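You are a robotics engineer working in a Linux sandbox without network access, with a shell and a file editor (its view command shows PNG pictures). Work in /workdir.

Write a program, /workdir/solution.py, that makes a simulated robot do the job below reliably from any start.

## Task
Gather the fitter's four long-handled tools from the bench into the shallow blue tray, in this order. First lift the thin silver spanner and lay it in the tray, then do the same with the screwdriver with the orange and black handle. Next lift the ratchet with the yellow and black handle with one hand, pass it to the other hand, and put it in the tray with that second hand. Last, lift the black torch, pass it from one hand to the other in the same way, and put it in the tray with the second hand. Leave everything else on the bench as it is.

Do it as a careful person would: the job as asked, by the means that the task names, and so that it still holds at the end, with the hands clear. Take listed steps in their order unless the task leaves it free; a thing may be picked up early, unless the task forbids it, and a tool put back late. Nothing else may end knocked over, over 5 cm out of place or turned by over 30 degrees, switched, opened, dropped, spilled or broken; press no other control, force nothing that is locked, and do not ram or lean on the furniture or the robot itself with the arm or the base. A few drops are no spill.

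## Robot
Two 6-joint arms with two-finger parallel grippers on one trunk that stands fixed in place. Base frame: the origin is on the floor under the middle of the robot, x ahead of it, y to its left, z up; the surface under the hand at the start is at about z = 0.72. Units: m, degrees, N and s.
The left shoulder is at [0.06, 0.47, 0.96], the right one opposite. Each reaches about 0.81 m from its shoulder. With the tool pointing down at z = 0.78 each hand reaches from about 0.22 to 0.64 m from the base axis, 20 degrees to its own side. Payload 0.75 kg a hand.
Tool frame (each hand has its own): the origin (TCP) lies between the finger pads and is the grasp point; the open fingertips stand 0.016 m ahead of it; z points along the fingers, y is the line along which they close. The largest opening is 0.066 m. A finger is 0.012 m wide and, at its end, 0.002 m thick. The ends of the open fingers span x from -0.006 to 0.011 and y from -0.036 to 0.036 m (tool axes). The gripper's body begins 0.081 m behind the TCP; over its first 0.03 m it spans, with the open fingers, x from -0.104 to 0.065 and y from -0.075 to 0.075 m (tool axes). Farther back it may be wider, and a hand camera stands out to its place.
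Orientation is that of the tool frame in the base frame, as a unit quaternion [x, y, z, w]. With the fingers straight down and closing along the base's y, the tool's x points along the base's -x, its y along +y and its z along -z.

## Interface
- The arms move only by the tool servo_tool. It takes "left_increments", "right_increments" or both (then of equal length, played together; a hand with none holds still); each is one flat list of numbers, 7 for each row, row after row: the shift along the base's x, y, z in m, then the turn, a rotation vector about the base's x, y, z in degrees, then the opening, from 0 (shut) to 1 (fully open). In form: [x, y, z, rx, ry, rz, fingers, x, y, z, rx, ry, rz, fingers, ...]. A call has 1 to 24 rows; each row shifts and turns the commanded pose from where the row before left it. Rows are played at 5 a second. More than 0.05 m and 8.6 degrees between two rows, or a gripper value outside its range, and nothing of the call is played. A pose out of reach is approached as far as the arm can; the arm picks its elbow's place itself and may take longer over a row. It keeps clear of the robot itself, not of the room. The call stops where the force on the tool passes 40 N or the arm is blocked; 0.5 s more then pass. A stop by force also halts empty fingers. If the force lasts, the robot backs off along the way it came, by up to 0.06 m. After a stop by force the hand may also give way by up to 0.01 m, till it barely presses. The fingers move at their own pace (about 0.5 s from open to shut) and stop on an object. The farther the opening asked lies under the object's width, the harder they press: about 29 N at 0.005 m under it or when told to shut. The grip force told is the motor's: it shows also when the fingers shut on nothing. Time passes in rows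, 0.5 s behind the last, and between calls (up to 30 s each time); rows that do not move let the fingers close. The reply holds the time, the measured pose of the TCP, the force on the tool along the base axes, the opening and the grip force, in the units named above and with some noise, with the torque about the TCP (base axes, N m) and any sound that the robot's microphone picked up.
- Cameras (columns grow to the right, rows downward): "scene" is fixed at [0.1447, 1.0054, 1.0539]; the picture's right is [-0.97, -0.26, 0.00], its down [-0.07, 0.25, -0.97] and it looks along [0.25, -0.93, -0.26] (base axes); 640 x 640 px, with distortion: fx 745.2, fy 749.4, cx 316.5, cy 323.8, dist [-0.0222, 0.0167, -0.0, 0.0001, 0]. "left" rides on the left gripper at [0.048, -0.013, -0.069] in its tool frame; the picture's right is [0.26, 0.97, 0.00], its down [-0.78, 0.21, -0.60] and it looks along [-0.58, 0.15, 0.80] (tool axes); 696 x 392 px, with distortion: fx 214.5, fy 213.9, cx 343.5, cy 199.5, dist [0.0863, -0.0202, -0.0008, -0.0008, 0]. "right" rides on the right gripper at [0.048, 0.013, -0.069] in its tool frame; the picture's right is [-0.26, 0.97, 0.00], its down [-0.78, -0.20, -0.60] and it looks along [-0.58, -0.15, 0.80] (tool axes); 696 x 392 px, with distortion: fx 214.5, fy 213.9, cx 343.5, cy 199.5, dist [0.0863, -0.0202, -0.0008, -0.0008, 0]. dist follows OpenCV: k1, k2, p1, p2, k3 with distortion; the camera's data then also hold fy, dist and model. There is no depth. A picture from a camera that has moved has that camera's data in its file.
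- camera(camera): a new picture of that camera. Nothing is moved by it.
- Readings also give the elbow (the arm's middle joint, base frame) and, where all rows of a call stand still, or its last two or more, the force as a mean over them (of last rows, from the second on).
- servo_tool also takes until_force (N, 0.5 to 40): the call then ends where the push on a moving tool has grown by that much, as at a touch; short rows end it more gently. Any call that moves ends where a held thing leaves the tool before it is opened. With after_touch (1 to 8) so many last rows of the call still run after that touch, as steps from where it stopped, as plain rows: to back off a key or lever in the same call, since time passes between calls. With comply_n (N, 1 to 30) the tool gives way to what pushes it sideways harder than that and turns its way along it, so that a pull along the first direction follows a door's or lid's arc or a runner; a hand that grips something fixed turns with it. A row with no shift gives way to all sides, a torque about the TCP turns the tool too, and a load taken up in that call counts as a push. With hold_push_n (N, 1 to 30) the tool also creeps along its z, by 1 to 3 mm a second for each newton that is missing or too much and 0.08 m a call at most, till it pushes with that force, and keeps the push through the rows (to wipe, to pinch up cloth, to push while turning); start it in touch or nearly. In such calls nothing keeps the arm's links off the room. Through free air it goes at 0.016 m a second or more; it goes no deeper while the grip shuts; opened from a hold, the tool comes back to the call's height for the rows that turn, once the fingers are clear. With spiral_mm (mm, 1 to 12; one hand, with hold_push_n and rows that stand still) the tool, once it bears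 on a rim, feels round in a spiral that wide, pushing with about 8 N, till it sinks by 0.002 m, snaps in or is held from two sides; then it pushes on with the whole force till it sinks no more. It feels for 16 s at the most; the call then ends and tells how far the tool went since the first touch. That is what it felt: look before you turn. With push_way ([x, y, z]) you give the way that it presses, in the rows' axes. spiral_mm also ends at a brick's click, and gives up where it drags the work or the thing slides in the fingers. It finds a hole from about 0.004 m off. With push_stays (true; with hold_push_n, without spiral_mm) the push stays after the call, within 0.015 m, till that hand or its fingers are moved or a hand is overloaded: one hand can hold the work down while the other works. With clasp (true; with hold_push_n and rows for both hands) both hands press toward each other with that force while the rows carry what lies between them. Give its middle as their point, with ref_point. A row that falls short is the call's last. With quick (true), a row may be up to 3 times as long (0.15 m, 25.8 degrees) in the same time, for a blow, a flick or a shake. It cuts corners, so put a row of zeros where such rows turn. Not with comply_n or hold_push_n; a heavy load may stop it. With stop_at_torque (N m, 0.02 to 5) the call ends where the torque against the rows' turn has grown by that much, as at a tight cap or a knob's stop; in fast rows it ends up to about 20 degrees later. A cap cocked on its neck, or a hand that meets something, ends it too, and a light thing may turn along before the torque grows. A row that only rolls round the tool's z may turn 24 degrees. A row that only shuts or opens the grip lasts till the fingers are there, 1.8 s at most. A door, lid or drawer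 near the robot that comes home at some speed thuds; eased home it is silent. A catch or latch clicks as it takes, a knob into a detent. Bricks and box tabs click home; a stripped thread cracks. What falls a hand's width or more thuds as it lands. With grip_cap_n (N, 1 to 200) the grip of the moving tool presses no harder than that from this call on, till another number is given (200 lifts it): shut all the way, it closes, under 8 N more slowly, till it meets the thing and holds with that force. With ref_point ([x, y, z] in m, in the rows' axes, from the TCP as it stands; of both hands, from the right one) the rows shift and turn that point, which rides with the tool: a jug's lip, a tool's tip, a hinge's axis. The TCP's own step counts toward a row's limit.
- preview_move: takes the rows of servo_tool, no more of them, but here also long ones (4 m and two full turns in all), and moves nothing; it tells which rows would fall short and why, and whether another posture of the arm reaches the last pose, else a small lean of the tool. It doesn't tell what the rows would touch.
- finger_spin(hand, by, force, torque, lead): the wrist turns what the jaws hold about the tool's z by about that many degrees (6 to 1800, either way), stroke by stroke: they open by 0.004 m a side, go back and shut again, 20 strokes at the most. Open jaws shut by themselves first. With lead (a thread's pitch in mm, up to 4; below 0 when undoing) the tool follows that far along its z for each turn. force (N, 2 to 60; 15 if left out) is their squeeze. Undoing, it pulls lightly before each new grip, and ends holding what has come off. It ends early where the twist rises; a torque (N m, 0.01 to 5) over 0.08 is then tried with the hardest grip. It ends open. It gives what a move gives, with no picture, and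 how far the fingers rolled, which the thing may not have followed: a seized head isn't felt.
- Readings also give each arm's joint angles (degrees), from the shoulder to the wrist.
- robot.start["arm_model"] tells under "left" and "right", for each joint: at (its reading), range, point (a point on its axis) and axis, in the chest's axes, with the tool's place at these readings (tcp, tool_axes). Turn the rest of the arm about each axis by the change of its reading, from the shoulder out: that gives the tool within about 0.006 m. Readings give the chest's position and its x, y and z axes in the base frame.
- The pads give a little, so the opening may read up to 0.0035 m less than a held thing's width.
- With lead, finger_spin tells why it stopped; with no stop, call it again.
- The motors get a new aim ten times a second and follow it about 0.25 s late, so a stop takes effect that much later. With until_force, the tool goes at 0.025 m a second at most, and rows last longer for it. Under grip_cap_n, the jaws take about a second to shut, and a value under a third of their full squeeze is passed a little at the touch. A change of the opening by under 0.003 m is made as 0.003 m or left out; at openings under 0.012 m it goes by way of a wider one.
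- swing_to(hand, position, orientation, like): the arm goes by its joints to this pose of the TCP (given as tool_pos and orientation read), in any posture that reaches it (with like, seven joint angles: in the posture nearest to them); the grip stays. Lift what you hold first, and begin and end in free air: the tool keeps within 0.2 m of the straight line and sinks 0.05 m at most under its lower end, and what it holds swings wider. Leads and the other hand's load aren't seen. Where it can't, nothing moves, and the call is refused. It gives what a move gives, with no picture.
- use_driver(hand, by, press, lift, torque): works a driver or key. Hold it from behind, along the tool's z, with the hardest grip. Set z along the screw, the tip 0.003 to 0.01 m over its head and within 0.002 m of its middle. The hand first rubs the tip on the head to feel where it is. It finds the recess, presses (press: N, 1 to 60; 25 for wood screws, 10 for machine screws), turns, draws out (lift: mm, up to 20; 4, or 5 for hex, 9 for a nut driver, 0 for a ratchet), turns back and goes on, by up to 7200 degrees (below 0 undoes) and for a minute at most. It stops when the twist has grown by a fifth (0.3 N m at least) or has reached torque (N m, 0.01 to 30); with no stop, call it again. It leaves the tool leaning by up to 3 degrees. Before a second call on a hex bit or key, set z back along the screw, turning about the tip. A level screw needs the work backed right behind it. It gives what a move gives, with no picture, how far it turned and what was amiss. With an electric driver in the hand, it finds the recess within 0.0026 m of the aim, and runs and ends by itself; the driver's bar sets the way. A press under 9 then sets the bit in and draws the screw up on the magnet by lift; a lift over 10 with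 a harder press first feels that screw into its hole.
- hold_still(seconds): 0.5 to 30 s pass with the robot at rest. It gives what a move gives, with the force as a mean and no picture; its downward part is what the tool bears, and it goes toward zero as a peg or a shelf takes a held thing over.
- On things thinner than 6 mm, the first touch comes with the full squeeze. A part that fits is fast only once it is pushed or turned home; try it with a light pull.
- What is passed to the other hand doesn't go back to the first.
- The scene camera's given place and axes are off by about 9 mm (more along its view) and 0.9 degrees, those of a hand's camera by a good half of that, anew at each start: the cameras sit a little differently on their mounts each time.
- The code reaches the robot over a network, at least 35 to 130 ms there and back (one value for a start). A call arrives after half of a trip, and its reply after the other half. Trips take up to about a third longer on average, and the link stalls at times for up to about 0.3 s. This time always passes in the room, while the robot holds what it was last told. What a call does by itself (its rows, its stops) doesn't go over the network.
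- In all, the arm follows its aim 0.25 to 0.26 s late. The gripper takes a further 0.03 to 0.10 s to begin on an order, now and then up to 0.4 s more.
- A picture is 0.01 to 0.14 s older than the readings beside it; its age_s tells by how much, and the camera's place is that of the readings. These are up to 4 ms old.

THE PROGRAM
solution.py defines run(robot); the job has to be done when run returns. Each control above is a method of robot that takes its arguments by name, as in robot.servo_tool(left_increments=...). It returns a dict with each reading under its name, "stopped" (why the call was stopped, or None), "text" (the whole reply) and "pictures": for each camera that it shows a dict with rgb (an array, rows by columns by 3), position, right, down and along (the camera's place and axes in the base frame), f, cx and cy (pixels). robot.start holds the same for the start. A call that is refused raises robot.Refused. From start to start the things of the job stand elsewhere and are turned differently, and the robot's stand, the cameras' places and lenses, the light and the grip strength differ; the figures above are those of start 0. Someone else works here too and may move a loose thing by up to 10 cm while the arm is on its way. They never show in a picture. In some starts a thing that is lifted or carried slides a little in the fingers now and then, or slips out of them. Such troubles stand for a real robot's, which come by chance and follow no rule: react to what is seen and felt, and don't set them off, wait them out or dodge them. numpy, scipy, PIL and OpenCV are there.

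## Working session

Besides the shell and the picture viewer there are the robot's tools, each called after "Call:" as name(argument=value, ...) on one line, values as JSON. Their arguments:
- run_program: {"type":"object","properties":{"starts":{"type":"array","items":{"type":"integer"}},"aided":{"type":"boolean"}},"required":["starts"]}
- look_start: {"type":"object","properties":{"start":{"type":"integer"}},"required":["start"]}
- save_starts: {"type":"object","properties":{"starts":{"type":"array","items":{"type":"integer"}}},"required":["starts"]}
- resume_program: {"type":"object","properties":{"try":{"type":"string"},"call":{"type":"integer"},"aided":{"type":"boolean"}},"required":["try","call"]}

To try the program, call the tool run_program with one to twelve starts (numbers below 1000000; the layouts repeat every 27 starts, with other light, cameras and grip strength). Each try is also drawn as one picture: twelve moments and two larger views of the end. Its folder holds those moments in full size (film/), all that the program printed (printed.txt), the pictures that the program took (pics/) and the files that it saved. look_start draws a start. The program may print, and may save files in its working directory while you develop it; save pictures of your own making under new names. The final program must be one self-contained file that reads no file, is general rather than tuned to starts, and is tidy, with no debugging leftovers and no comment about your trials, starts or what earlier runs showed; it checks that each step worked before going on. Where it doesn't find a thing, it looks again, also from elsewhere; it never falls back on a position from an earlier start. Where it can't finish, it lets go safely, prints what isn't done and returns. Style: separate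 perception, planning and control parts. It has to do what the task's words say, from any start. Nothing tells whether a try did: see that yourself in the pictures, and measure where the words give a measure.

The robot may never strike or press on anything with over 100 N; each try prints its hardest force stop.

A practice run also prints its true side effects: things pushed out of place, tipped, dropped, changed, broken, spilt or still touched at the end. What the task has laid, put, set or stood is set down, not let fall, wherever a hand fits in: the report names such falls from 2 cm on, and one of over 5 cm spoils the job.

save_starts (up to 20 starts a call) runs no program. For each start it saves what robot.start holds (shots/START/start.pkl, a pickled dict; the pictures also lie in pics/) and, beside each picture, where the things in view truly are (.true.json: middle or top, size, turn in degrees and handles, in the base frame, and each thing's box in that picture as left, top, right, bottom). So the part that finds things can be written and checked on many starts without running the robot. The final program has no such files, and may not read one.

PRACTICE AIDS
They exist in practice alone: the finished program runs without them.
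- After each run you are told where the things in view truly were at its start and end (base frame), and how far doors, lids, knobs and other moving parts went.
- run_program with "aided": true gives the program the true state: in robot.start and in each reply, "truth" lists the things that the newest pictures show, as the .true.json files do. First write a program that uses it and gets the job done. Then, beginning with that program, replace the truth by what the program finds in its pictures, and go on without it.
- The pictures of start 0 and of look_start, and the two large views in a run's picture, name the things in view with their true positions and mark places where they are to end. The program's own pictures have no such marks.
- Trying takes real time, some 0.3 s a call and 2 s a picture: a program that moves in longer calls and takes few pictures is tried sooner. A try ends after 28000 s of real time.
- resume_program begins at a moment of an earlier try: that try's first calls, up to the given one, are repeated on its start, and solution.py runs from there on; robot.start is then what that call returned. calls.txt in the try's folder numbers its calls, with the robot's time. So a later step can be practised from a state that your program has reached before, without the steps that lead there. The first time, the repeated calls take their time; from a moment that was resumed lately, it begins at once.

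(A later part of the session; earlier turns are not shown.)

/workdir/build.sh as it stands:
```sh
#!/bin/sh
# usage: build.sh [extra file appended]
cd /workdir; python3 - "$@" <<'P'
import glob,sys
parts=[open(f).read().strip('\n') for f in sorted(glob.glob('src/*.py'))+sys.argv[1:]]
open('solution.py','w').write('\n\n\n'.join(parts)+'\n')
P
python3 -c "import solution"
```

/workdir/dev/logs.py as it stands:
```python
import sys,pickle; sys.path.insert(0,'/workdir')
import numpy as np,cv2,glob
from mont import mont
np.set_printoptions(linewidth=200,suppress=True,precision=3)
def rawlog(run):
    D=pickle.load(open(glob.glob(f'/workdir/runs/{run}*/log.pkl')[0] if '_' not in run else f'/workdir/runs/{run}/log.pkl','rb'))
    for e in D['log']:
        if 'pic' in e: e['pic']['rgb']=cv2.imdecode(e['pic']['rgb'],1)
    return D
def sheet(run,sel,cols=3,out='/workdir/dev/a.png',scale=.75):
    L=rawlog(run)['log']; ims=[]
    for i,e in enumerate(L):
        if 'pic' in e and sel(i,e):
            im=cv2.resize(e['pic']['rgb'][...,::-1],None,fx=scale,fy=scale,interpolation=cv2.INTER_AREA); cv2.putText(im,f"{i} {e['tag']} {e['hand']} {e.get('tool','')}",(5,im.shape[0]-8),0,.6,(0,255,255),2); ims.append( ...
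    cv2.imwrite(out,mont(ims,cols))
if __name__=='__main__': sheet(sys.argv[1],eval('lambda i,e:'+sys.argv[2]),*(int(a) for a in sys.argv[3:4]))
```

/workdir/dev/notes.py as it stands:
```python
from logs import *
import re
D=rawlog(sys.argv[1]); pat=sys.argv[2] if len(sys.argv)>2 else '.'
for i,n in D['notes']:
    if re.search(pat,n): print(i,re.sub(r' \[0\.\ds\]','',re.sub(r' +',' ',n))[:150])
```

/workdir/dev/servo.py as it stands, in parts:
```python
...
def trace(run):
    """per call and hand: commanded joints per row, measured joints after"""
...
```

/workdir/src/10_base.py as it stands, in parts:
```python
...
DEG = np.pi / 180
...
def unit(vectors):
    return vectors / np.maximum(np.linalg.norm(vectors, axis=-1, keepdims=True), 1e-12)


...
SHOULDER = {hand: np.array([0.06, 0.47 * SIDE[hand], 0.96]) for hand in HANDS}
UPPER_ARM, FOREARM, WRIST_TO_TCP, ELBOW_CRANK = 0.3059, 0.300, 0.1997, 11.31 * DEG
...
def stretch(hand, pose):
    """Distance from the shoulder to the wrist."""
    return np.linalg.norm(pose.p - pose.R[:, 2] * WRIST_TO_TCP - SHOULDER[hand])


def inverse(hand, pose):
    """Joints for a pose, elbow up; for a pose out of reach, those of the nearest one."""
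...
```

Call:
run_program(starts=[9,12,13,15,16,17], aided=true)

```text
start 9: the program ran to its end; ended at 350 s after 188 calls; force stops 0; side effects: none; picture: runs/016_start9/film.png
truly, at the start (base frame, m): spanner middle [0.395, -0.287, 0.724], turned 115.0 degrees; work tray top [0.37, 0.049, 0.722], turned -161.0 degrees; cross screwdriver middle [0.33, 0.401, 0.735], turned -36.0 degrees; ratchet middle [0.448, 0.269, 0.736], turned 173.0 degrees; work tray middle [0.37, 0.049, 0.731], turned -161.0 degrees; torch middle [0.388, 0.669, 0.742], turned 113.0 degrees; cleaner spray bottle trigger middle [0.554, -0.105, 0.9], turned to -0.0 degrees (shut 0.0, open 20.0); cleaner spray bottle middle [0.57, -0.132, 0.832], turned -60.0 degrees; red-taped reject bush middle [0.63, -0.01, 0.756], turned -90.0 degrees; metal sleeve middle [0.61, 0.398, 0.755], turned -90.0 degrees; grooved bush middle [0.65, 0.11, 0.756], turned -90.0 degrees; rubber stamp middle [0.58, 0.518, 0.759], turned -80.0 degrees; right bench drawer middle [0.395, -0.207, 0.594], slid to 0.0 (shut 0.0, open 0.34)
truly, at the end (base frame, m): spanner middle [0.342, 0.032, 0.728], turned -163.0 degrees; work tray top [0.369, 0.051, 0.722], turned -162.0 degrees; cross screwdriver middle [0.383, 0.071, 0.739], turned -159.0 degrees; ratchet middle [0.333, 0.099, 0.737], turned -161.0 degrees; work tray middle [0.369, 0.051, 0.731], turned -162.0 degrees; torch middle [0.414, 0.031, 0.739], turned 22.0 degrees; oil bottle cap middle [0.58, -0.302, 0.897], turned -90.0 degrees; way oil bottle middle [0.58, -0.302, 0.811], turned -90.0 degrees; rubber stamp middle [0.58, 0.518, 0.759], turned -80.0 degrees; metal sleeve middle [0.61, 0.398, 0.755], turned -90.0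 degrees; left bench drawer middle [0.395, 0.387, 0.594], slid to 0.0 (shut 0.0, open 0.34); cleaner spray bottle trigger middle [0.554, -0.105, 0.9], turned to -0.0 degrees (shut 0.0, open 20.0)
truly, parts that move: cleaner spray bottle trigger turns from 0 (shut) to 20 (open) degrees: -0 at the start, -0 to -0 on the way, -0 at the end; right bench drawer slides from 0 (shut) to 340 (open) mm: 0 at the start, 0 to 0 on the way, 0 at the end; gauge plunger slides from 0 (shut) to 14 (open) mm: -0 at the start, -0 to -0 on the way, -0 at the end; press ram slides from 0 (shut) to 19 (open) mm: 0 at the start, 0 to 0 on the way, 0 at the end; press lever turns from 0 (shut) to 58 (open) degrees: -0 at the start, -0 to -0 on the way, -0 at the end; left bench drawer slides from 0 (shut) to 340 (open) mm: 0 at the start, 0 to 0 on the way, 0 at the end; parts scale tare button slides from 0 (shut) to 2 (open) mm: -0 at the start, -0 to -0 on the way, -0 at the end
All four lie in the tray.

start 12: the program ran to its end; ended at 401 s after 220 calls; force stops 1, the hardest at 40 N; side effects: none; picture: runs/016_start12/film.png
truly, at the start (base frame, m): spanner middle [0.311, -0.256, 0.724], turned -166.0 degrees; work tray top [0.372, -0.019, 0.722], turned 179.0 degrees; cross screwdriver middle [0.283, 0.361, 0.735], turned 176.0 degrees; ratchet middle [0.492, 0.187, 0.736], turned -11.0 degrees; work tray middle [0.372, -0.019, 0.731], turned 179.0 degrees; torch middle [0.293, 0.585, 0.742], turned 103.0 degrees; cleaner spray bottle trigger middle [0.504, -0.208, 0.9], turned to -0.0 degrees (shut 0.0, open 20.0); red-taped reject bush middle [0.58, -0.01, 0.756], turned -90.0 degrees; cleaner spray bottle middle [0.52, -0.235, 0.832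], turned -60.0 degrees; rubber stamp middle [0.53, 0.415, 0.759], turned -80.0 degrees; grooved bush middle [0.6, 0.11, 0.756], turned -90.0 degrees; metal sleeve middle [0.56, 0.295, 0.755], turned -90.0 degrees
truly, at the end (base frame, m): spanner middle [0.341, -0.036, 0.728], turned 5.0 degrees; cross screwdriver middle [0.36, -0.01, 0.739], turned -2.0 degrees; ratchet middle [0.373, -0.057, 0.736], turned 2.0 degrees; work tray middle [0.372, -0.02, 0.731], turned 179.0 degrees; torch middle [0.407, 0.028, 0.739], turned 2.0 degrees; oil bottle cap middle [0.53, -0.405, 0.897], turned -90.0 degrees; cleaner spray bottle trigger middle [0.504, -0.208, 0.9], turned to -0.0 degrees (shut 0.0, open 20.0); way oil bottle middle [0.53, -0.405, 0.811], turned -90.0 degrees; cleaner spray bottle middle [0.52, -0.235, 0.832], turned -60.0 degrees; rubber stamp middle [0.53, 0.415, 0.759], turned -80.0 degrees; metal sleeve middle [0.56, 0.295, 0.755], turned -90.0 degrees
truly, parts that move: cleaner spray bottle trigger turns from 0 (shut) to 20 (open) degrees: -0 at the start, -0 to -0 on the way, -0 at the end; gauge plunger slides from 0 (shut) to 14 (open) mm: -0 at the start, -0 to -0 on the way, -0 at the end; parts scale tare button slides from 0 (shut) to 2 (open) mm: -0 at the start, -0 to -0 on the way, -0 at the end; press ram slides from 0 (shut) to 19 (open) mm: 0 at the start, 0 to 0 on the way, 0 at the end; press lever turns from 0 (shut) to 58 (open) degrees: -0 at the start, -0 to -0 on the way, -0 at the end; left bench drawer slides from 0 (shut) to 340 (open) mm: 0 at the start, 0 to 0 on the way, 0 at the end
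The spanner: a move was stopped (stopped in row 6 (right hand): the held thing left the tool; the commanded pose is now the measured one).
The torch: a move was stopped (stopped in row 24 (right hand): the force on the tool passed its limit at 40 N (the readings are from after the stop); 
All four lie in the tray.

start 13: the program ran to its end; ended at 364 s after 198 calls; force stops 0; side effects: none; picture: runs/016_start13/film.png
truly, at the start (base frame, m): spanner middle [0.292, -0.258, 0.724], turned -155.0 degrees; work tray top [0.358, -0.001, 0.722], turned 177.0 degrees; cross screwdriver middle [0.477, 0.3, 0.735], turned 0.0 degrees; ratchet middle [0.426, 0.176, 0.736], turned 39.0 degrees; work tray middle [0.358, -0.001, 0.731], turned 177.0 degrees; torch middle [0.458, 0.386, 0.742], turned -159.0 degrees; cleaner spray bottle trigger middle [0.601, -0.233, 0.9], turned to -0.0 degrees (shut 0.0, open 20.0); red-taped reject bush middle [0.63, 0.04, 0.756], turned -90.0 degrees; rubber stamp middle [0.627, 0.39, 0.759], turned -80.0 degrees; metal sleeve middle [0.657, 0.27, 0.755], turned -90.0 degrees; grooved bush middle [0.65, 0.16, 0.756], turned -90.0 degrees; cleaner spray bottle middle [0.617, -0.26, 0.832], turned -60.0 degrees
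truly, at the end (base frame, m): spanner middle [0.387, -0.013, 0.728], turned 174.0 degrees; work tray top [0.357, -0.002, 0.722], turned 176.0 degrees; cross screwdriver middle [0.344, 0.012, 0.74], turned 175.0 degrees; ratchet middle [0.333, 0.04, 0.739], turned 180.0 degrees; work tray middle [0.357, -0.002, 0.731], turned 176.0 degrees; torch middle [0.323, -0.037, 0.739], turned 177.0 degrees; oil bottle cap middle [0.627, -0.43, 0.897], turned -90.0 degrees; cleaner spray bottle trigger middle [0.601, -0.233, 0.9], turned to -0.0 degrees (shut 0.0, open 20.0); way oil bottle middle [0.627, -0.43, 0.811], turned -90.0 degrees; cleaner spray bottle middle [0.617, -0.26, 0.832], turned -60.0 degrees; left bench drawer middle [0.395, 0.437, 0.594], slid to 0.0 (shut 0.0, open 0.34); rubber stamp middle [0.627, 0.39, 0.759], turned -80.0 degrees
truly, parts that move: cleaner spray bottle trigger turns from 0 (shut) to 20 (open) degrees: -0 at the start, -0 to -0 on the way, -0 at the end; gauge plunger slides from 0 (shut) to 14 (open) mm: -0 at the start, -0 to -0 on the way, -0 at the end; press lever turns from 0 (shut) to 58 (open) degrees: -0 at the start, -0 to -0 on the way, -0 at the end; press ram slides from 0 (shut) to 19 (open) mm: 0 at the start, 0 to 0 on the way, 0 at the end; parts scale tare button slides from 0 (shut) to 2 (open) mm: -0 at the start, -0 to -0 on the way, -0 at the end; left bench drawer slides from 0 (shut) to 340 (open) mm: 0 at the start, 0 to 0 on the way, 0 at the end; right bench drawer slides from 0 (shut) to 340 (open) mm: 0 at the start, 0 to 0 on the way, 0 at the end
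The ratchet: it has been moved.
All four lie in the tray.

start 15: the program ran to its end; ended at 375 s after 201 calls; force stops 0; side effects: none; picture: runs/016_start15/film.png
truly, at the start (base frame, m): spanner middle [0.324, -0.478, 0.724], turned -14.0 degrees; work tray top [0.3, -0.207, 0.722], turned 25.0 degrees; cross screwdriver middle [0.458, 0.246, 0.735], turned 86.0 degrees; ratchet middle [0.324, 0.128, 0.736], turned -77.0 degrees; work tray middle [0.3, -0.207, 0.731], turned 25.0 degrees; torch middle [0.363, 0.454, 0.742], turned 170.0 degrees; cleaner spray bottle trigger middle [0.504, -0.334, 0.9], turned to -0.0 degrees (shut 0.0, open 20.0); cleaner spray bottle middle [0.52, -0.361, 0.832], turned -60.0 degrees; metal sleeve middle [0.56, 0.169, 0.755], turned -90.0 degrees; grooved bush middle [0.6, 0.11, 0.756], turned -90.0 degrees; rubber stamp middle [0.53, 0.289, 0.759], turned -80.0 degrees; red-taped reject bush middle [0.58, -0.01, 0.756], turned -90.0 degrees; way oil bottle middle [0.53, -0.531, 0.811], turned -90.0 degrees; gauge plunger middle [0.775, -0.25, 0.901], slid to -0.0 (shut 0.0, open 0.014)
truly, at the end (base frame, m): spanner middle [0.263, -0.194, 0.728], turned 27.0 degrees; work tray top [0.301, -0.206, 0.722], turned 25.0 degrees; cross screwdriver middle [0.325, -0.201, 0.732], turned -156.0 degrees; ratchet middle [0.303, -0.148, 0.736], turned 26.0 degrees; work tray middle [0.301, -0.206, 0.731], turned 25.0 degrees; torch middle [0.291, -0.253, 0.739], turned -156.0 degrees; cleaner spray bottle trigger middle [0.504, -0.334, 0.9], turned to -0.0 degrees (shut 0.0, open 20.0); oil bottle cap middle [0.53, -0.531, 0.897], turned -90.0 degrees; cleaner spray bottle middle [0.52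, -0.361, 0.832], turned -60.0 degrees; way oil bottle middle [0.53, -0.531, 0.811], turned -90.0 degrees; rubber stamp middle [0.53, 0.289, 0.759], turned -80.0 degrees; metal sleeve middle [0.56, 0.169, 0.755], turned -90.0 degrees
truly, parts that move: cleaner spray bottle trigger turns from 0 (shut) to 20 (open) degrees: -0 at the start, -0 to -0 on the way, -0 at the end; gauge plunger slides from 0 (shut) to 14 (open) mm: -0 at the start, -0 to -0 on the way, -0 at the end; parts scale tare button slides from 0 (shut) to 2 (open) mm: -0 at the start, -0 to -0 on the way, -0 at the end; press ram slides from 0 (shut) to 19 (open) mm: 0 at the start, 0 to 0 on the way, 0 at the end; press lever turns from 0 (shut) to 58 (open) degrees: -0 at the start, -0 to -0 on the way, -0 at the end; right bench drawer slides from 0 (shut) to 340 (open) mm: 0 at the start, 0 to 0 on the way, 0 at the end
All four lie in the tray.

start 16: the program ran to its end; ended at 397 s after 192 calls; force stops 0; side effects: none; picture: runs/016_start16/film.png
truly, at the start (base frame, m): spanner middle [0.405, -0.291, 0.724], turned 11.0 degrees; work tray top [0.346, 0.024, 0.722], turned -146.0 degrees; cross screwdriver middle [0.381, 0.378, 0.735], turned 17.0 degrees; ratchet middle [0.504, 0.253, 0.736], turned -176.0 degrees; work tray middle [0.346, 0.024, 0.731], turned -146.0 degrees; torch middle [0.292, 0.558, 0.742], turned 169.0 degrees; cleaner spray bottle trigger middle [0.554, -0.155, 0.9], turned to -0.0 degrees (shut 0.0, open 20.0); cleaner spray bottle middle [0.57, -0.182, 0.832], turned -60.0 degrees; rubber stamp middle [0.58, 0.468, 0.759], turned -80.0 degrees; red-taped reject bush middle [0.63, -0.01, 0.756], turned -90.0 degrees; metal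 sleeve middle [0.61, 0.348, 0.755], turned -90.0 degrees; grooved bush middle [0.65, 0.11, 0.756], turned -90.0 degrees
truly, at the end (base frame, m): spanner middle [0.359, 0.005, 0.728], turned -146.0 degrees; work tray top [0.347, 0.022, 0.722], turned -147.0 degrees; cross screwdriver middle [0.354, 0.04, 0.739], turned -148.0 degrees; ratchet middle [0.36, -0.032, 0.736], turned -146.0 degrees; work tray middle [0.347, 0.022, 0.731], turned -147.0 degrees; torch middle [0.292, 0.043, 0.74], turned -140.0 degrees; oil bottle cap middle [0.58, -0.352, 0.897], turned -90.0 degrees; way oil bottle middle [0.58, -0.352, 0.811], turned -90.0 degrees; cleaner spray bottle trigger middle [0.554, -0.155, 0.9], turned to -0.0 degrees (shut 0.0, open 20.0); rubber stamp middle [0.58, 0.468, 0.759], turned -80.0 degrees; cleaner spray bottle middle [0.57, -0.182, 0.832], turned -60.0 degrees; metal sleeve middle [0.61, 0.348, 0.755], turned -90.0 degrees
truly, parts that move: cleaner spray bottle trigger turns from 0 (shut) to 20 (open) degrees: -0 at the start, -0 to -0 on the way, -0 at the end; gauge plunger slides from 0 (shut) to 14 (open) mm: -0 at the start, -0 to -0 on the way, -0 at the end; press ram slides from 0 (shut) to 19 (open) mm: 0 at the start, 0 to 0 on the way, 0 at the end; press lever turns from 0 (shut) to 58 (open) degrees: -0 at the start, -0 to -0 on the way, -0 at the end; left bench drawer slides from 0 (shut) to 340 (open) mm: 0 at the start, 0 to 0 on the way, 0 at the end; parts scale tare button slides from 0 (shut) to 2 (open) mm: -0 at the start, -0 to -0 on the way, -0 at the end; right bench drawer slides from 0 (shut) to 340 (open) mm: 0 at the start, 0 to 0 on the way, 0 at the end
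All four lie in the tray.

start 17: the program ran to its end; ended at 385 s after 195 calls; force stops 0; side effects: none; picture: runs/016_start17/film.png
truly, at the start (base frame, m): spanner middle [0.464, -0.32, 0.724], turned 102.0 degrees; work tray top [0.37, -0.028, 0.722], turned 114.0 degrees; cross screwdriver middle [0.48, 0.356, 0.735], turned 0.0 degrees; ratchet middle [0.471, 0.195, 0.736], turned 9.0 degrees; work tray middle [0.37, -0.028, 0.731], turned 114.0 degrees; torch middle [0.518, 0.545, 0.742], turned -4.0 degrees; cleaner spray bottle trigger middle [0.604, -0.177, 0.9], turned to -0.0 degrees (shut 0.0, open 20.0); metal sleeve middle [0.66, 0.326, 0.755], turned -90.0 degrees; cleaner spray bottle middle [0.62, -0.204, 0.832], turned -60.0 degrees; rubber stamp middle [0.63, 0.446, 0.759], turned -80.0 degrees; red-taped reject bush middle [0.68, -0.01, 0.756], turned -90.0 degrees; grooved bush middle [0.7, 0.11, 0.756], turned -90.0 degrees
truly, at the end (base frame, m): spanner middle [0.412, -0.049, 0.728], turned -65.0 degrees; work tray top [0.374, -0.026, 0.722], turned 115.0 degrees; cross screwdriver middle [0.359, -0.018, 0.739], turned -65.0 degrees; ratchet middle [0.418, 0.014, 0.736], turned -65.0 degrees; work tray middle [0.374, -0.026, 0.731], turned 115.0 degrees; torch middle [0.345, -0.079, 0.739], turned -65.0 degrees; oil bottle cap middle [0.63, -0.374, 0.897], turned -90.0 degrees; way oil bottle middle [0.63, -0.374, 0.811], turned -90.0 degrees; cleaner spray bottle trigger middle [0.604, -0.177, 0.9], turned to -0.0 degrees (shut 0.0, open 20.0); rubber stamp middle [0.63, 0.446, 0.759], turned -80.0 degrees; left bench drawer middle [0.445, 0.387, 0.594], slid to 0.0 (shut 0.0, open 0.34)
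truly, parts that move: cleaner spray bottle trigger turns from 0 (shut) to 20 (open) degrees: -0 at the start, -0 to -0 on the way, -0 at the end; press lever turns from 0 (shut) to 58 (open) degrees: -0 at the start, -0 to -0 on the way, -0 at the end; left bench drawer slides from 0 (shut) to 340 (open) mm: 0 at the start, 0 to 0 on the way, 0 at the end; right bench drawer slides from 0 (shut) to 340 (open) mm: 0 at the start, 0 to 0 on the way, 0 at the end; gauge plunger slides from 0 (shut) to 14 (open) mm: -0 at the start, -0 to -0 on the way, -0 at the end; press ram slides from 0 (shut) to 19 (open) mm: 0 at the start, 0 to 0 on the way, 0 at the end; parts scale tare button slides from 0 (shut) to 2 (open) mm: -0 at the start, -0 to -0 on the way, -0 at the end
All four lie in the tray.
```

```bash
cd /workdir/dev && python3 notes.py 016_start12 | awk '/==== torch/{f=1} f' | head -50; cat calls.py
```

```text
150 ==== torch
150 plan_taking -0.021
150 plan_taking -0.021
150 plan_taking -0.031
150 plan_taking -0.026
150 plan_taking -0.022
150 plan_taking -0.021
150 plan_taking -0.042
150 plan_taking -0.038
150 plan_taking -0.024
150 plan_taking -0.021
150 plan_grasp torch left>right cost 0.2 open 0.054 tilt 3
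150 plan_taking -0.021
150 plan_taking -0.021
150 plan_taking -0.031
150 plan_taking -0.026
150 plan_taking -0.022
150 plan_taking -0.021
150 plan_taking -0.042
150 plan_taking -0.038
150 plan_taking -0.024
150 plan_taking -0.021
150 plan_grasp torch right>left cost 54703.7 open 0.054 tilt 51
153 search_tool torch 1 0.59/1.00 at [0.299 0.58 0.739] 104
153 plan_taking -0.021
153 plan_taking -0.021
153 plan_taking -0.031
153 plan_taking -0.026
153 plan_taking -0.022
153 plan_taking -0.021
153 plan_taking -0.042
153 plan_taking -0.038
153 plan_taking -0.024
153 plan_taking -0.021
153 plan_grasp torch left>right cost 0.0 open 0.054 tilt 3
155 still_there torch True 0.56/0.87 at [0.299 0.58 0.739] 104
158 close_in left short -0.1 off [1. 1. 0.]
159 still_there torch True 0.57/0.82 at [0.299 0.581 0.739] 104
160 set_opening left 0.000 -> 0.0272
161 plan_laying torch right cost 0.6 at [35. 42. 21.] tilt 17
161 plan_pass [0.32561712 0.12 0.88 ] 180 cost 2.4
164 fit_offered torch 0.68/0.75 at [0.326 0.116 0.879] 179 d [-2. 5. -0.] swing -1 x 0.013
164 plan_pass [0.32651038 0.12 0.88 ] 180 cost 1.8
164 plan_taking -0.021
168 close_in right short -0.2 off [ 0. -0. 0.]
169 set_opening right 0.000 -> 0.0269
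170 set_opening left 0.056 -> 0.0561
172 plan_laying torch right cost 0.2 at [35. 42. 21.] tilt 17
173 >>>> The torch: a move was stopped (stopped in row 24 (right hand): the force on the tool passed its limit at 40 N (the readings are from after the st
182 close_in right short -0.1 off [-1. -1. -0.]
from logs import *
from solution import *
def show(run,a=0,b=9999):
    D=rawlog(run); M={h:ArmModel(h,D['start']) for h in HANDS}
    for h in HANDS: M[h].offsets=D['models'][h][0]; M[h].mount=Pose(*D['models'][h][1:])
    for i,e in enumerate(D['log']):
        if not a<=i<b: continue
        r=e['reading']
        if e['tag']!='call': print(i,'   pic',e['tag'],e['hand']); continue
        for h in HANDS:
            k=e['kw'].get(h+'_increments')
            if k is None: continue
            k=np.reshape(k,(-1,7)); P=M[h].true_pose(joints_of(h,r),Pose(r[h+'_tool_pos'],quaternion_matrix(r[h+'_orientation'])))
            print(i,round(r['time'],1),[w for w in e['where'] if w not in('play','f','run')][-2:],h[0],len(k),'d',(k[:,:3].sum(0)*1000).round().astype(int),k[:,3:6].sum(0).round(1),'p',(P.p*1000).round(1),'F',np.round(r[h+'_force']).astype(int),'o',r[h+'_opening'],'q',(joints_of(h,r)/DEG).round().astype(int),(r['stopped'] or '')[:150])
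if __name__=='__main__': show(sys.argv[1],*map(int,sys.argv[2:]))
```

View /workdir/runs/016_start12/film.png

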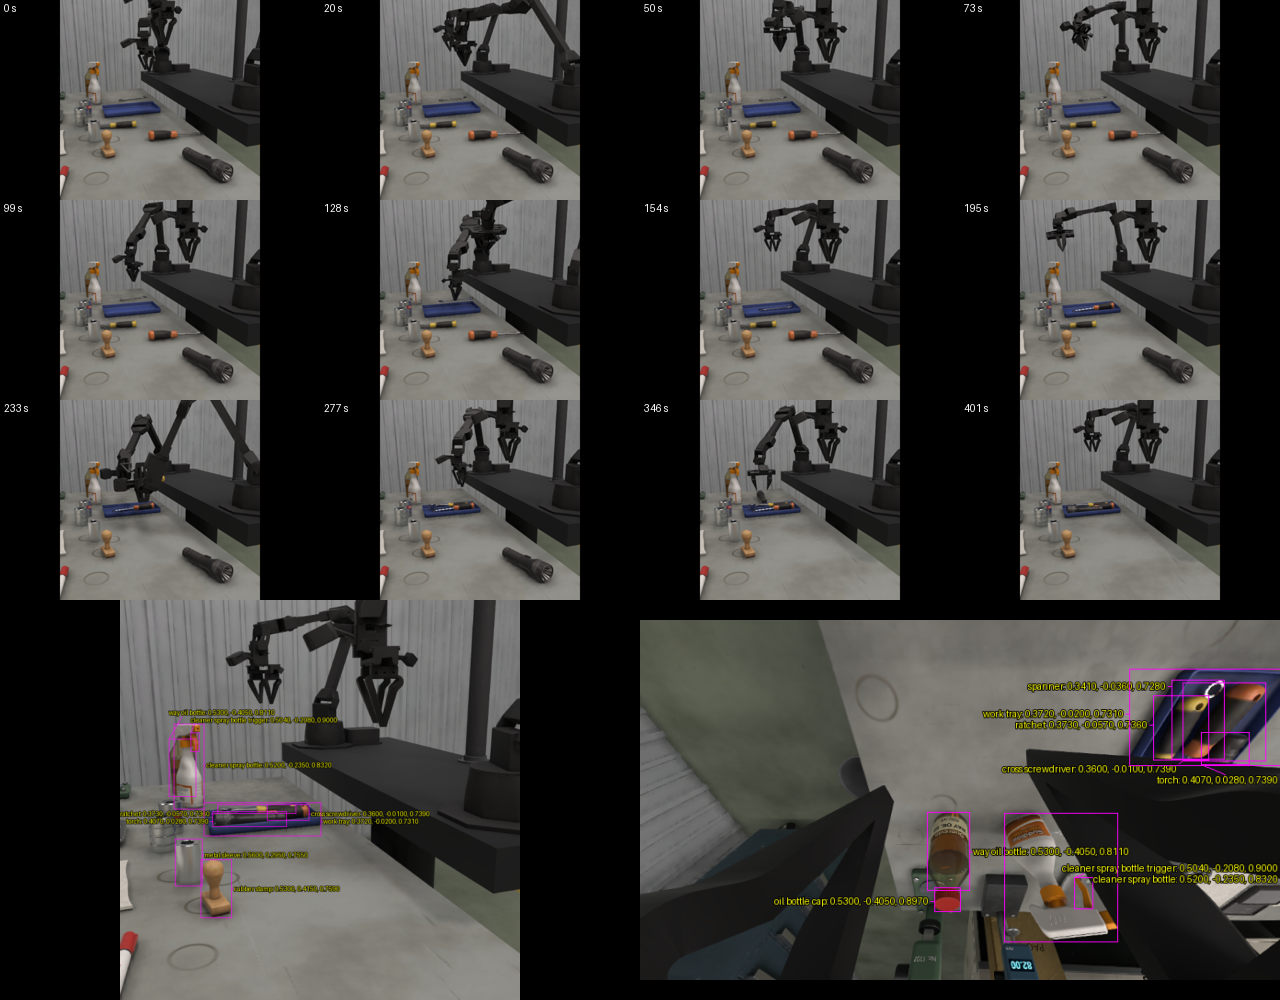

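```bash
cd /workdir/dev && python3 calls.py 016_start12 170 184 | cut -c1-210; python3 - <<'E'
from servo import *
for c in trace('016_start12'):
    if c['i'] in(172,) and c['h']=='right':
        print(c['text'][:700])
        for r in c['rows']: print(r.p, (inverse('right',r)/DEG).round())
E
```

```text
170 316.9 ['withdraw', 'follow'] l 8 d [ 1 77 15] [-0.2 -0.8  0.3] p [315.  196.8 889.2] F [ 10  -5 -13] o 0.0561 q [ -17   27  138 -102   82   70] 
171 321.7 ['travel', 'follow'] l 21 d [-38 212 101] [ 78.5 -38.3 -23.3] p [270.8 399.4 999.6] F [12 -2  5] o 0.066 q [-19 -24 126   2  81  -8] 
172 327.3 ['travel', 'follow'] r 24 d [ 37 -58   8] [ -10.3 -100.7   72.9] p [376.2  51.8 857.8] F [-23 -27   0] o 0.0269 q [ 52  57  41  29  75 -84] stopped in row 24 (right hand): the force on the tool passed
173 328.3 ['rise', 'follow'] l 2 d [0 0 0] [-0.  0.  0.] p [270.  399.6 999.1] F [ 0  1 -2] o 0.066 q [-19 -24 126   2  81  -8] 
174 329.3 ['rise', 'follow'] r 2 d [0 0 0] [-0.  0. -0.] p [376.9  51.6 857.9] F [-7 -8  0] o 0.0269 q [ 51  57  41  29  75 -84] 
175 332.9 ['travel', 'follow'] r 10 d [  13 -282  -28] [-43.  -13.6 -36.8] p [ 378.5 -228.9  825. ] F [13 14 -3] o 0.0269 q [ 44  29  98 -12  64 -41] 
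176 334.3 ['hover', 'follow'] r 4 d [ -3   0 -53] [-1.2  0.2  1.6] p [ 381.5 -228.   787.5] F [4 3 4] o 0.0269 q [ 44  33  99 -14  57 -40] 
177 335.1 ['hover', 'settle'] r 1 d [-2  1 -3] [-0.   0.1 -0.1] p [ 380.2 -227.2  784.9] F [5 3 4] o 0.0269 q [ 45  33 100 -14  57 -39] 
178 336.0 ['lower', 'close_in'] r 2 d [  0   1 -31] [ 0.2  0.  -0.1] p [ 379.1 -227.3  753.7] F [-1  1  4] o 0.0269 q [ 45  37 100 -15  53 -38] 
179 337.2 ['lower', 'close_in'] r 3 d [  4   2 -13] [ 0.4 -0.4 -0.3] p [ 378.4 -228.8  737.8] F [-10 -10   6] o 0.0269 q [ 45  39 100 -15  51 -37] 
180 338.0 ['lower', 'close_in'] r 1 d [3 2 3] [ 0.6 -0.1  0.4] p [ 381.3 -225.2  739.2] F [-11 -11   3] o 0.0269 q [ 45  39  99 -15  51 -38] 
181 338.8 ['lower', 'close_in'] r 1 d [-2 -4  1] [-0.4  0.3 -0.2] p [ 380.8 -226.4  738.8] F [6 7 0] o 0.0269 q [ 45  39  99 -15  51 -38] 
182 340.1 ['lower', 'set_opening'] r 3 d [0 0 0] [0. 0. 0.] p [ 380.4 -227.6  738.9] F [-1  0  0] o 0.0347 q [ 44  39  99 -15  51 -38] 
183 341.9 ['withdraw', 'follow'] r 6 d [ 4 19 60] [ 1.3 -1.4  0.1] p [ 381.1 -214.7  785.4] F [-2 -3 -9] o 0.0347 q [ 46  34  97 -14  58 -38] 
time: 327.3
left_tool_pos: [0.2669, 0.4051, 0.9998]
left_orientation: [0.095, 0.995, 0.017, -0.016]
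left_force: [-1.3, 0.7, -2.1]
left_moment: [-0.14, -0.26, 0.0]
left_opening: 0.066
left_grip_force: 0.1
left_joint angles: [18.8, -24.4, 0.0, 125.6, -1.5, 81.1, 8.1]
left_elbow: [-0.0059, 0.4932, 1.2581]
right_tool_pos: [0.3653, 0.0636, 0.8553]
right_orientation: [0.878, -0.409, -0.218, -0.122]
right_force: [-22.7, -27.4, 0.1]
right_moment: [0.18, -0.24, -0.06]
right_opening: 0.0269
right_grip_force: 33.1
right_joint angles: [51.6, 57.2, 0.0, 40.9, 28.6, 75.3, -84.3]
right_elbow: [0.2369, -0.2471, 1.0721]
right joints allow a turn about the tool's z of: [260.0, -90.0]
chest position: [-0.0001,
[0.334 0.118 0.877] [ 51.  54.  74. 106.  57. -45.]
[0.336 0.115 0.877] [ 50.  54.  72. 100.  58. -46.]
[0.338 0.112 0.876] [ 49.  54.  70.  95.  59. -47.]
[0.34  0.109 0.875] [ 49.  54.  67.  90.  60. -48.]
[0.342 0.106 0.874] [ 48.  55.  65.  85.  61. -49.]
[0.344 0.103 0.874] [ 48.  55.  63.  80.  62. -50.]
[0.346 0.1   0.873] [ 48.  55.  60.  75.  63. -51.]
[0.348 0.097 0.872] [ 48.  56.  58.  71.  64. -53.]
[0.35  0.094 0.871] [ 48.  56.  55.  67.  66. -55.]
[0.351 0.091 0.871] [ 48.  56.  53.  62.  67. -57.]
[0.352 0.089 0.87 ] [ 48.  57.  51.  58.  68. -59.]
[0.353 0.087 0.869] [ 48.  57.  49.  54.  69. -62.]
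[0.354 0.084 0.869] [ 49.  57.  47.  51.  71. -64.]
[0.355 0.081 0.868] [ 49.  57.  46.  47.  72. -67.]
[0.357 0.078 0.867] [ 49.  57.  45.  43.  72. -70.]
[0.358 0.079 0.877] [ 49.  56.  45.  43.  72. -70.]
[0.36  0.076 0.876] [ 50.  56.  44.  40.  73. -74.]
[0.361 0.078 0.89 ] [ 50.  54.  44.  40.  73. -73.]
[0.363 0.075 0.889] [ 51.  54.  43.  36.  73. -77.]
[0.363 0.075 0.894] [ 51.  54.  43.  36.  73. -77.]
[0.365 0.072 0.893] [ 51.  53.  43.  33.  73. -80.]
[0.366 0.069 0.892] [ 52.  53.  43.  29.  73. -84.]
[0.364 0.067 0.887] [ 52.  53.  44.  29.  73. -84.]
[0.366 0.064 0.886] [ 53.  52.  45.  26.  73. -87.]
```

```bash
cd /workdir && ./build.sh && cd dev && cat > tforce.py <<'E'
from servo import *
import glob,os
rows=[]
for run in sorted(os.path.basename(p) for p in glob.glob('../runs/01[5-9]_*')+glob.glob('../runs/02*')):
    if not os.path.exists(f'../runs/{run}/log.pkl'): continue
    for c in trace(run):
        if c['where'][-1] not in('follow','settle'): continue
        h=c['h']; m=c['m']; w=unit(m.p-m.R[:,2]*WRIST_TO_TCP-SHOULDER[h]); F=np.array(c['F'])
        rows.append((stretch(h,m),F@w,np.linalg.norm(F-(F@w)*w),max(stretch(h,r) for r in c['rows']),bool(c['stopped'])))
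        if np.linalg.norm(F)>27: print(run,c['i'],c['where'][-2],h,np.round(rows[-1],3))
R=np.array(rows)
for a,b in((0,.5),(.5,.55),(.55,.57),(.57,.58),(.58,.585),(.585,.59),(.59,.595),(.595,.61)):
    k=(R[:,0]>=a)&(R[:,0]<b)
    if k.any(): print(a,b,k.sum(),'radial',np.percentile(R[k,1],[0,10,50,90,100]).round(),'across max',R[k,2].max().round(),'n rows max',((R[:,3]>=a)&(R[:,3]<b)).sum())
E
python3 tforce.py
```

```text
015_start37 19 travel left [  0.568 -28.892   3.464   0.567   0.   ]
015_start37 73 travel left [  0.566 -27.591   2.866   0.567   0.   ]
015_start37 194 travel left [  0.563 -27.535   4.202   0.564   0.   ]
015_start38 87 lay_in_tray left [  0.56  -27.514   2.247   0.565   0.   ]
015_start38 102 travel left [ 0.549 26.066  7.695  0.557  0.   ]
015_start38 114 travel right [  0.579 -27.654   2.465   0.582   0.   ]
015_start38 132 lay_in_tray right [ 0.555 25.606  9.805  0.554  0.   ]
015_start38 140 travel right [  0.582 -27.635   3.209   0.583   0.   ]
015_start38 156 travel right [  0.577 -27.301   3.362   0.582   0.   ]
015_start56 0 survey right [  0.556 -26.873   3.394   0.557   0.   ]
015_start56 19 travel left [  0.571 -27.84    4.121   0.574   0.   ]
015_start56 61 travel left [  0.583 -30.078   2.419   0.585   0.   ]
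015_start56 73 travel left [  0.582 -28.755   4.047   0.584   0.   ]
015_start56 148 travel right [ 0.551 28.099  3.602  0.566  0.   ]
015_start59 19 travel left [  0.565 -27.291   1.945   0.569   0.   ]
015_start59 33 travel right [  0.568 -28.643   4.085   0.571   0.   ]
015_start59 83 travel left [  0.56  -27.538   2.737   0.565   0.   ]
015_start59 86 hover left [ 0.555 28.946  6.935  0.559  0.   ]
015_start59 102 travel left [  0.579 -31.355   3.888   0.581   0.   ]
015_start59 113 travel left [ 0.535 25.203 10.195  0.588  0.   ]
015_start60 19 travel left [  0.564 -28.064   4.158   0.566   0.   ]
015_start60 32 travel right [  0.572 -31.984   4.136   0.569   0.   ]
015_start60 78 travel right [  0.575 -32.958   3.035   0.572   0.   ]
015_start60 116 travel right [  0.576 -33.714   4.279   0.578   0.   ]
015_start60 128 travel right [ 0.567 33.892 10.845  0.567  0.   ]
015_start60 143 travel right [  0.568 -30.239   4.504   0.565   0.   ]
015_start60 159 travel right [  0.582 -34.002   4.184   0.58    0.   ]
015_start60 170 travel right [ 0.534 27.194  4.585  0.536  0.   ]
015_start78 78 travel right [  0.581 -28.909   2.588   0.576   0.   ]
015_start78 95 travel right [  0.582 -27.187   4.475   0.578   0.   ]
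015_start78 132 travel right [ 0.55  28.151 11.713  0.571  0.   ]
015_start78 133 travel right [ 0.55  28.352 10.105  0.542  0.   ]
015_start78 149 travel right [  0.577 -27.508   4.08    0.571   0.   ]
015_start78 173 travel right [  0.592 -30.896   3.063   0.589   0.   ]
015_start78 175 hover right [  0.589 -29.994   4.382   0.585   0.   ]
015_start78 190 withdraw right [ 0.552 27.4    7.209  0.588  0.   ]
016_start12 19 travel left [  0.564 -28.423   4.164   0.567   0.   ]
016_start12 21 travel left [ 0.544 27.33   6.265  0.566  0.   ]
016_start12 29 travel left [  0.561 -26.831   3.686   0.565   0.   ]
016_start12 96 travel left [  0.557 -26.958   3.043   0.557   0.   ]
016_start12 123 travel right [  0.579 -33.282   2.99    0.58    0.   ]
016_start12 134 travel right [ 0.548 30.477  4.757  0.586  0.   ]
016_start12 135 travel right [ 0.547 29.774  5.287  0.546  0.   ]
016_start12 162 travel right [  0.569 -30.585   3.497   0.567   0.   ]
016_start12 172 travel right [  0.586 -35.307   4.416   0.583   1.   ]
016_start12 194 travel right [  0.554 -28.75    2.699   0.552   0.   ]
016_start12 210 travel right [  0.577 -32.801   3.131   0.569   0.   ]
016_start13 19 travel left [  0.569 -27.264   4.126   0.569   0.   ]
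016_start13 72 travel left [  0.566 -28.526   3.723   0.571   0.   ]
016_start13 135 travel right [ 0.548 29.813  3.876  0.561  0.   ]
016_start15 0 survey right [  0.554 -27.586   2.867   0.557   0.   ]
016_start15 19 travel left [  0.568 -29.233   4.267   0.568   0.   ]
016_start16 30 travel left [  0.586 -32.119   4.113   0.589   0.   ]
016_start16 63 lay_in_tray right [ 0.548 26.879  7.1    0.546  0.   ]
016_start16 73 travel left [  0.566 -28.021   3.321   0.566   0.   ]
016_start16 164 travel right [ 0.545 29.878  4.921  0.552  0.   ]
016_start17 42 travel right [  0.577 -27.769   2.935   0.58    0.   ]
016_start17 125 travel right [ 0.562 31.414  4.934  0.568  0.   ]
016_start17 126 travel right [ 0.557 29.778  3.796  0.544  0.   ]
016_start17 131 lay_in_tray right [ 0.549 27.521  5.056  0.54   0.   ]
016_start17 170 travel right [ 0.554 28.136  4.557  0.543  0.   ]
016_start9 62 lay_in_tray right [ 0.55  26.965  7.578  0.55   0.   ]
016_start9 121 travel right [ 0.553 28.634  4.472  0.568  0.   ]
016_start9 122 travel right [ 0.547 27.397  3.945  0.546  0.   ]
016_start9 164 travel right [ 0.553 27.071  3.737  0.567  0.   ]
016_start9 165 travel right [ 0.553 26.988  4.45   0.553  0.   ]
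0 0.5 977 radial [-21. -15.   7.  16.  24.] across max 14.0 n rows max 817
0.5 0.55 236 radial [-26. -23.  -3.  24.  30.] across max 12.0 n rows max 314
0.55 0.57 106 radial [-31. -28. -23.  27.  34.] across max 12.0 n rows max 158
0.57 0.58 17 radial [-34. -33. -28. -18.   3.] across max 5.0 n rows max 35
0.58 0.585 9 radial [-34. -31. -28. -18. -18.] across max 5.0 n rows max 17
0.585 0.59 11 radial [-35. -32. -10.   6.  14.] across max 4.0 n rows max 14
0.59 0.595 2 radial [-31. -28. -17.  -6.  -4.] across max 8.0 n rows max 1
```

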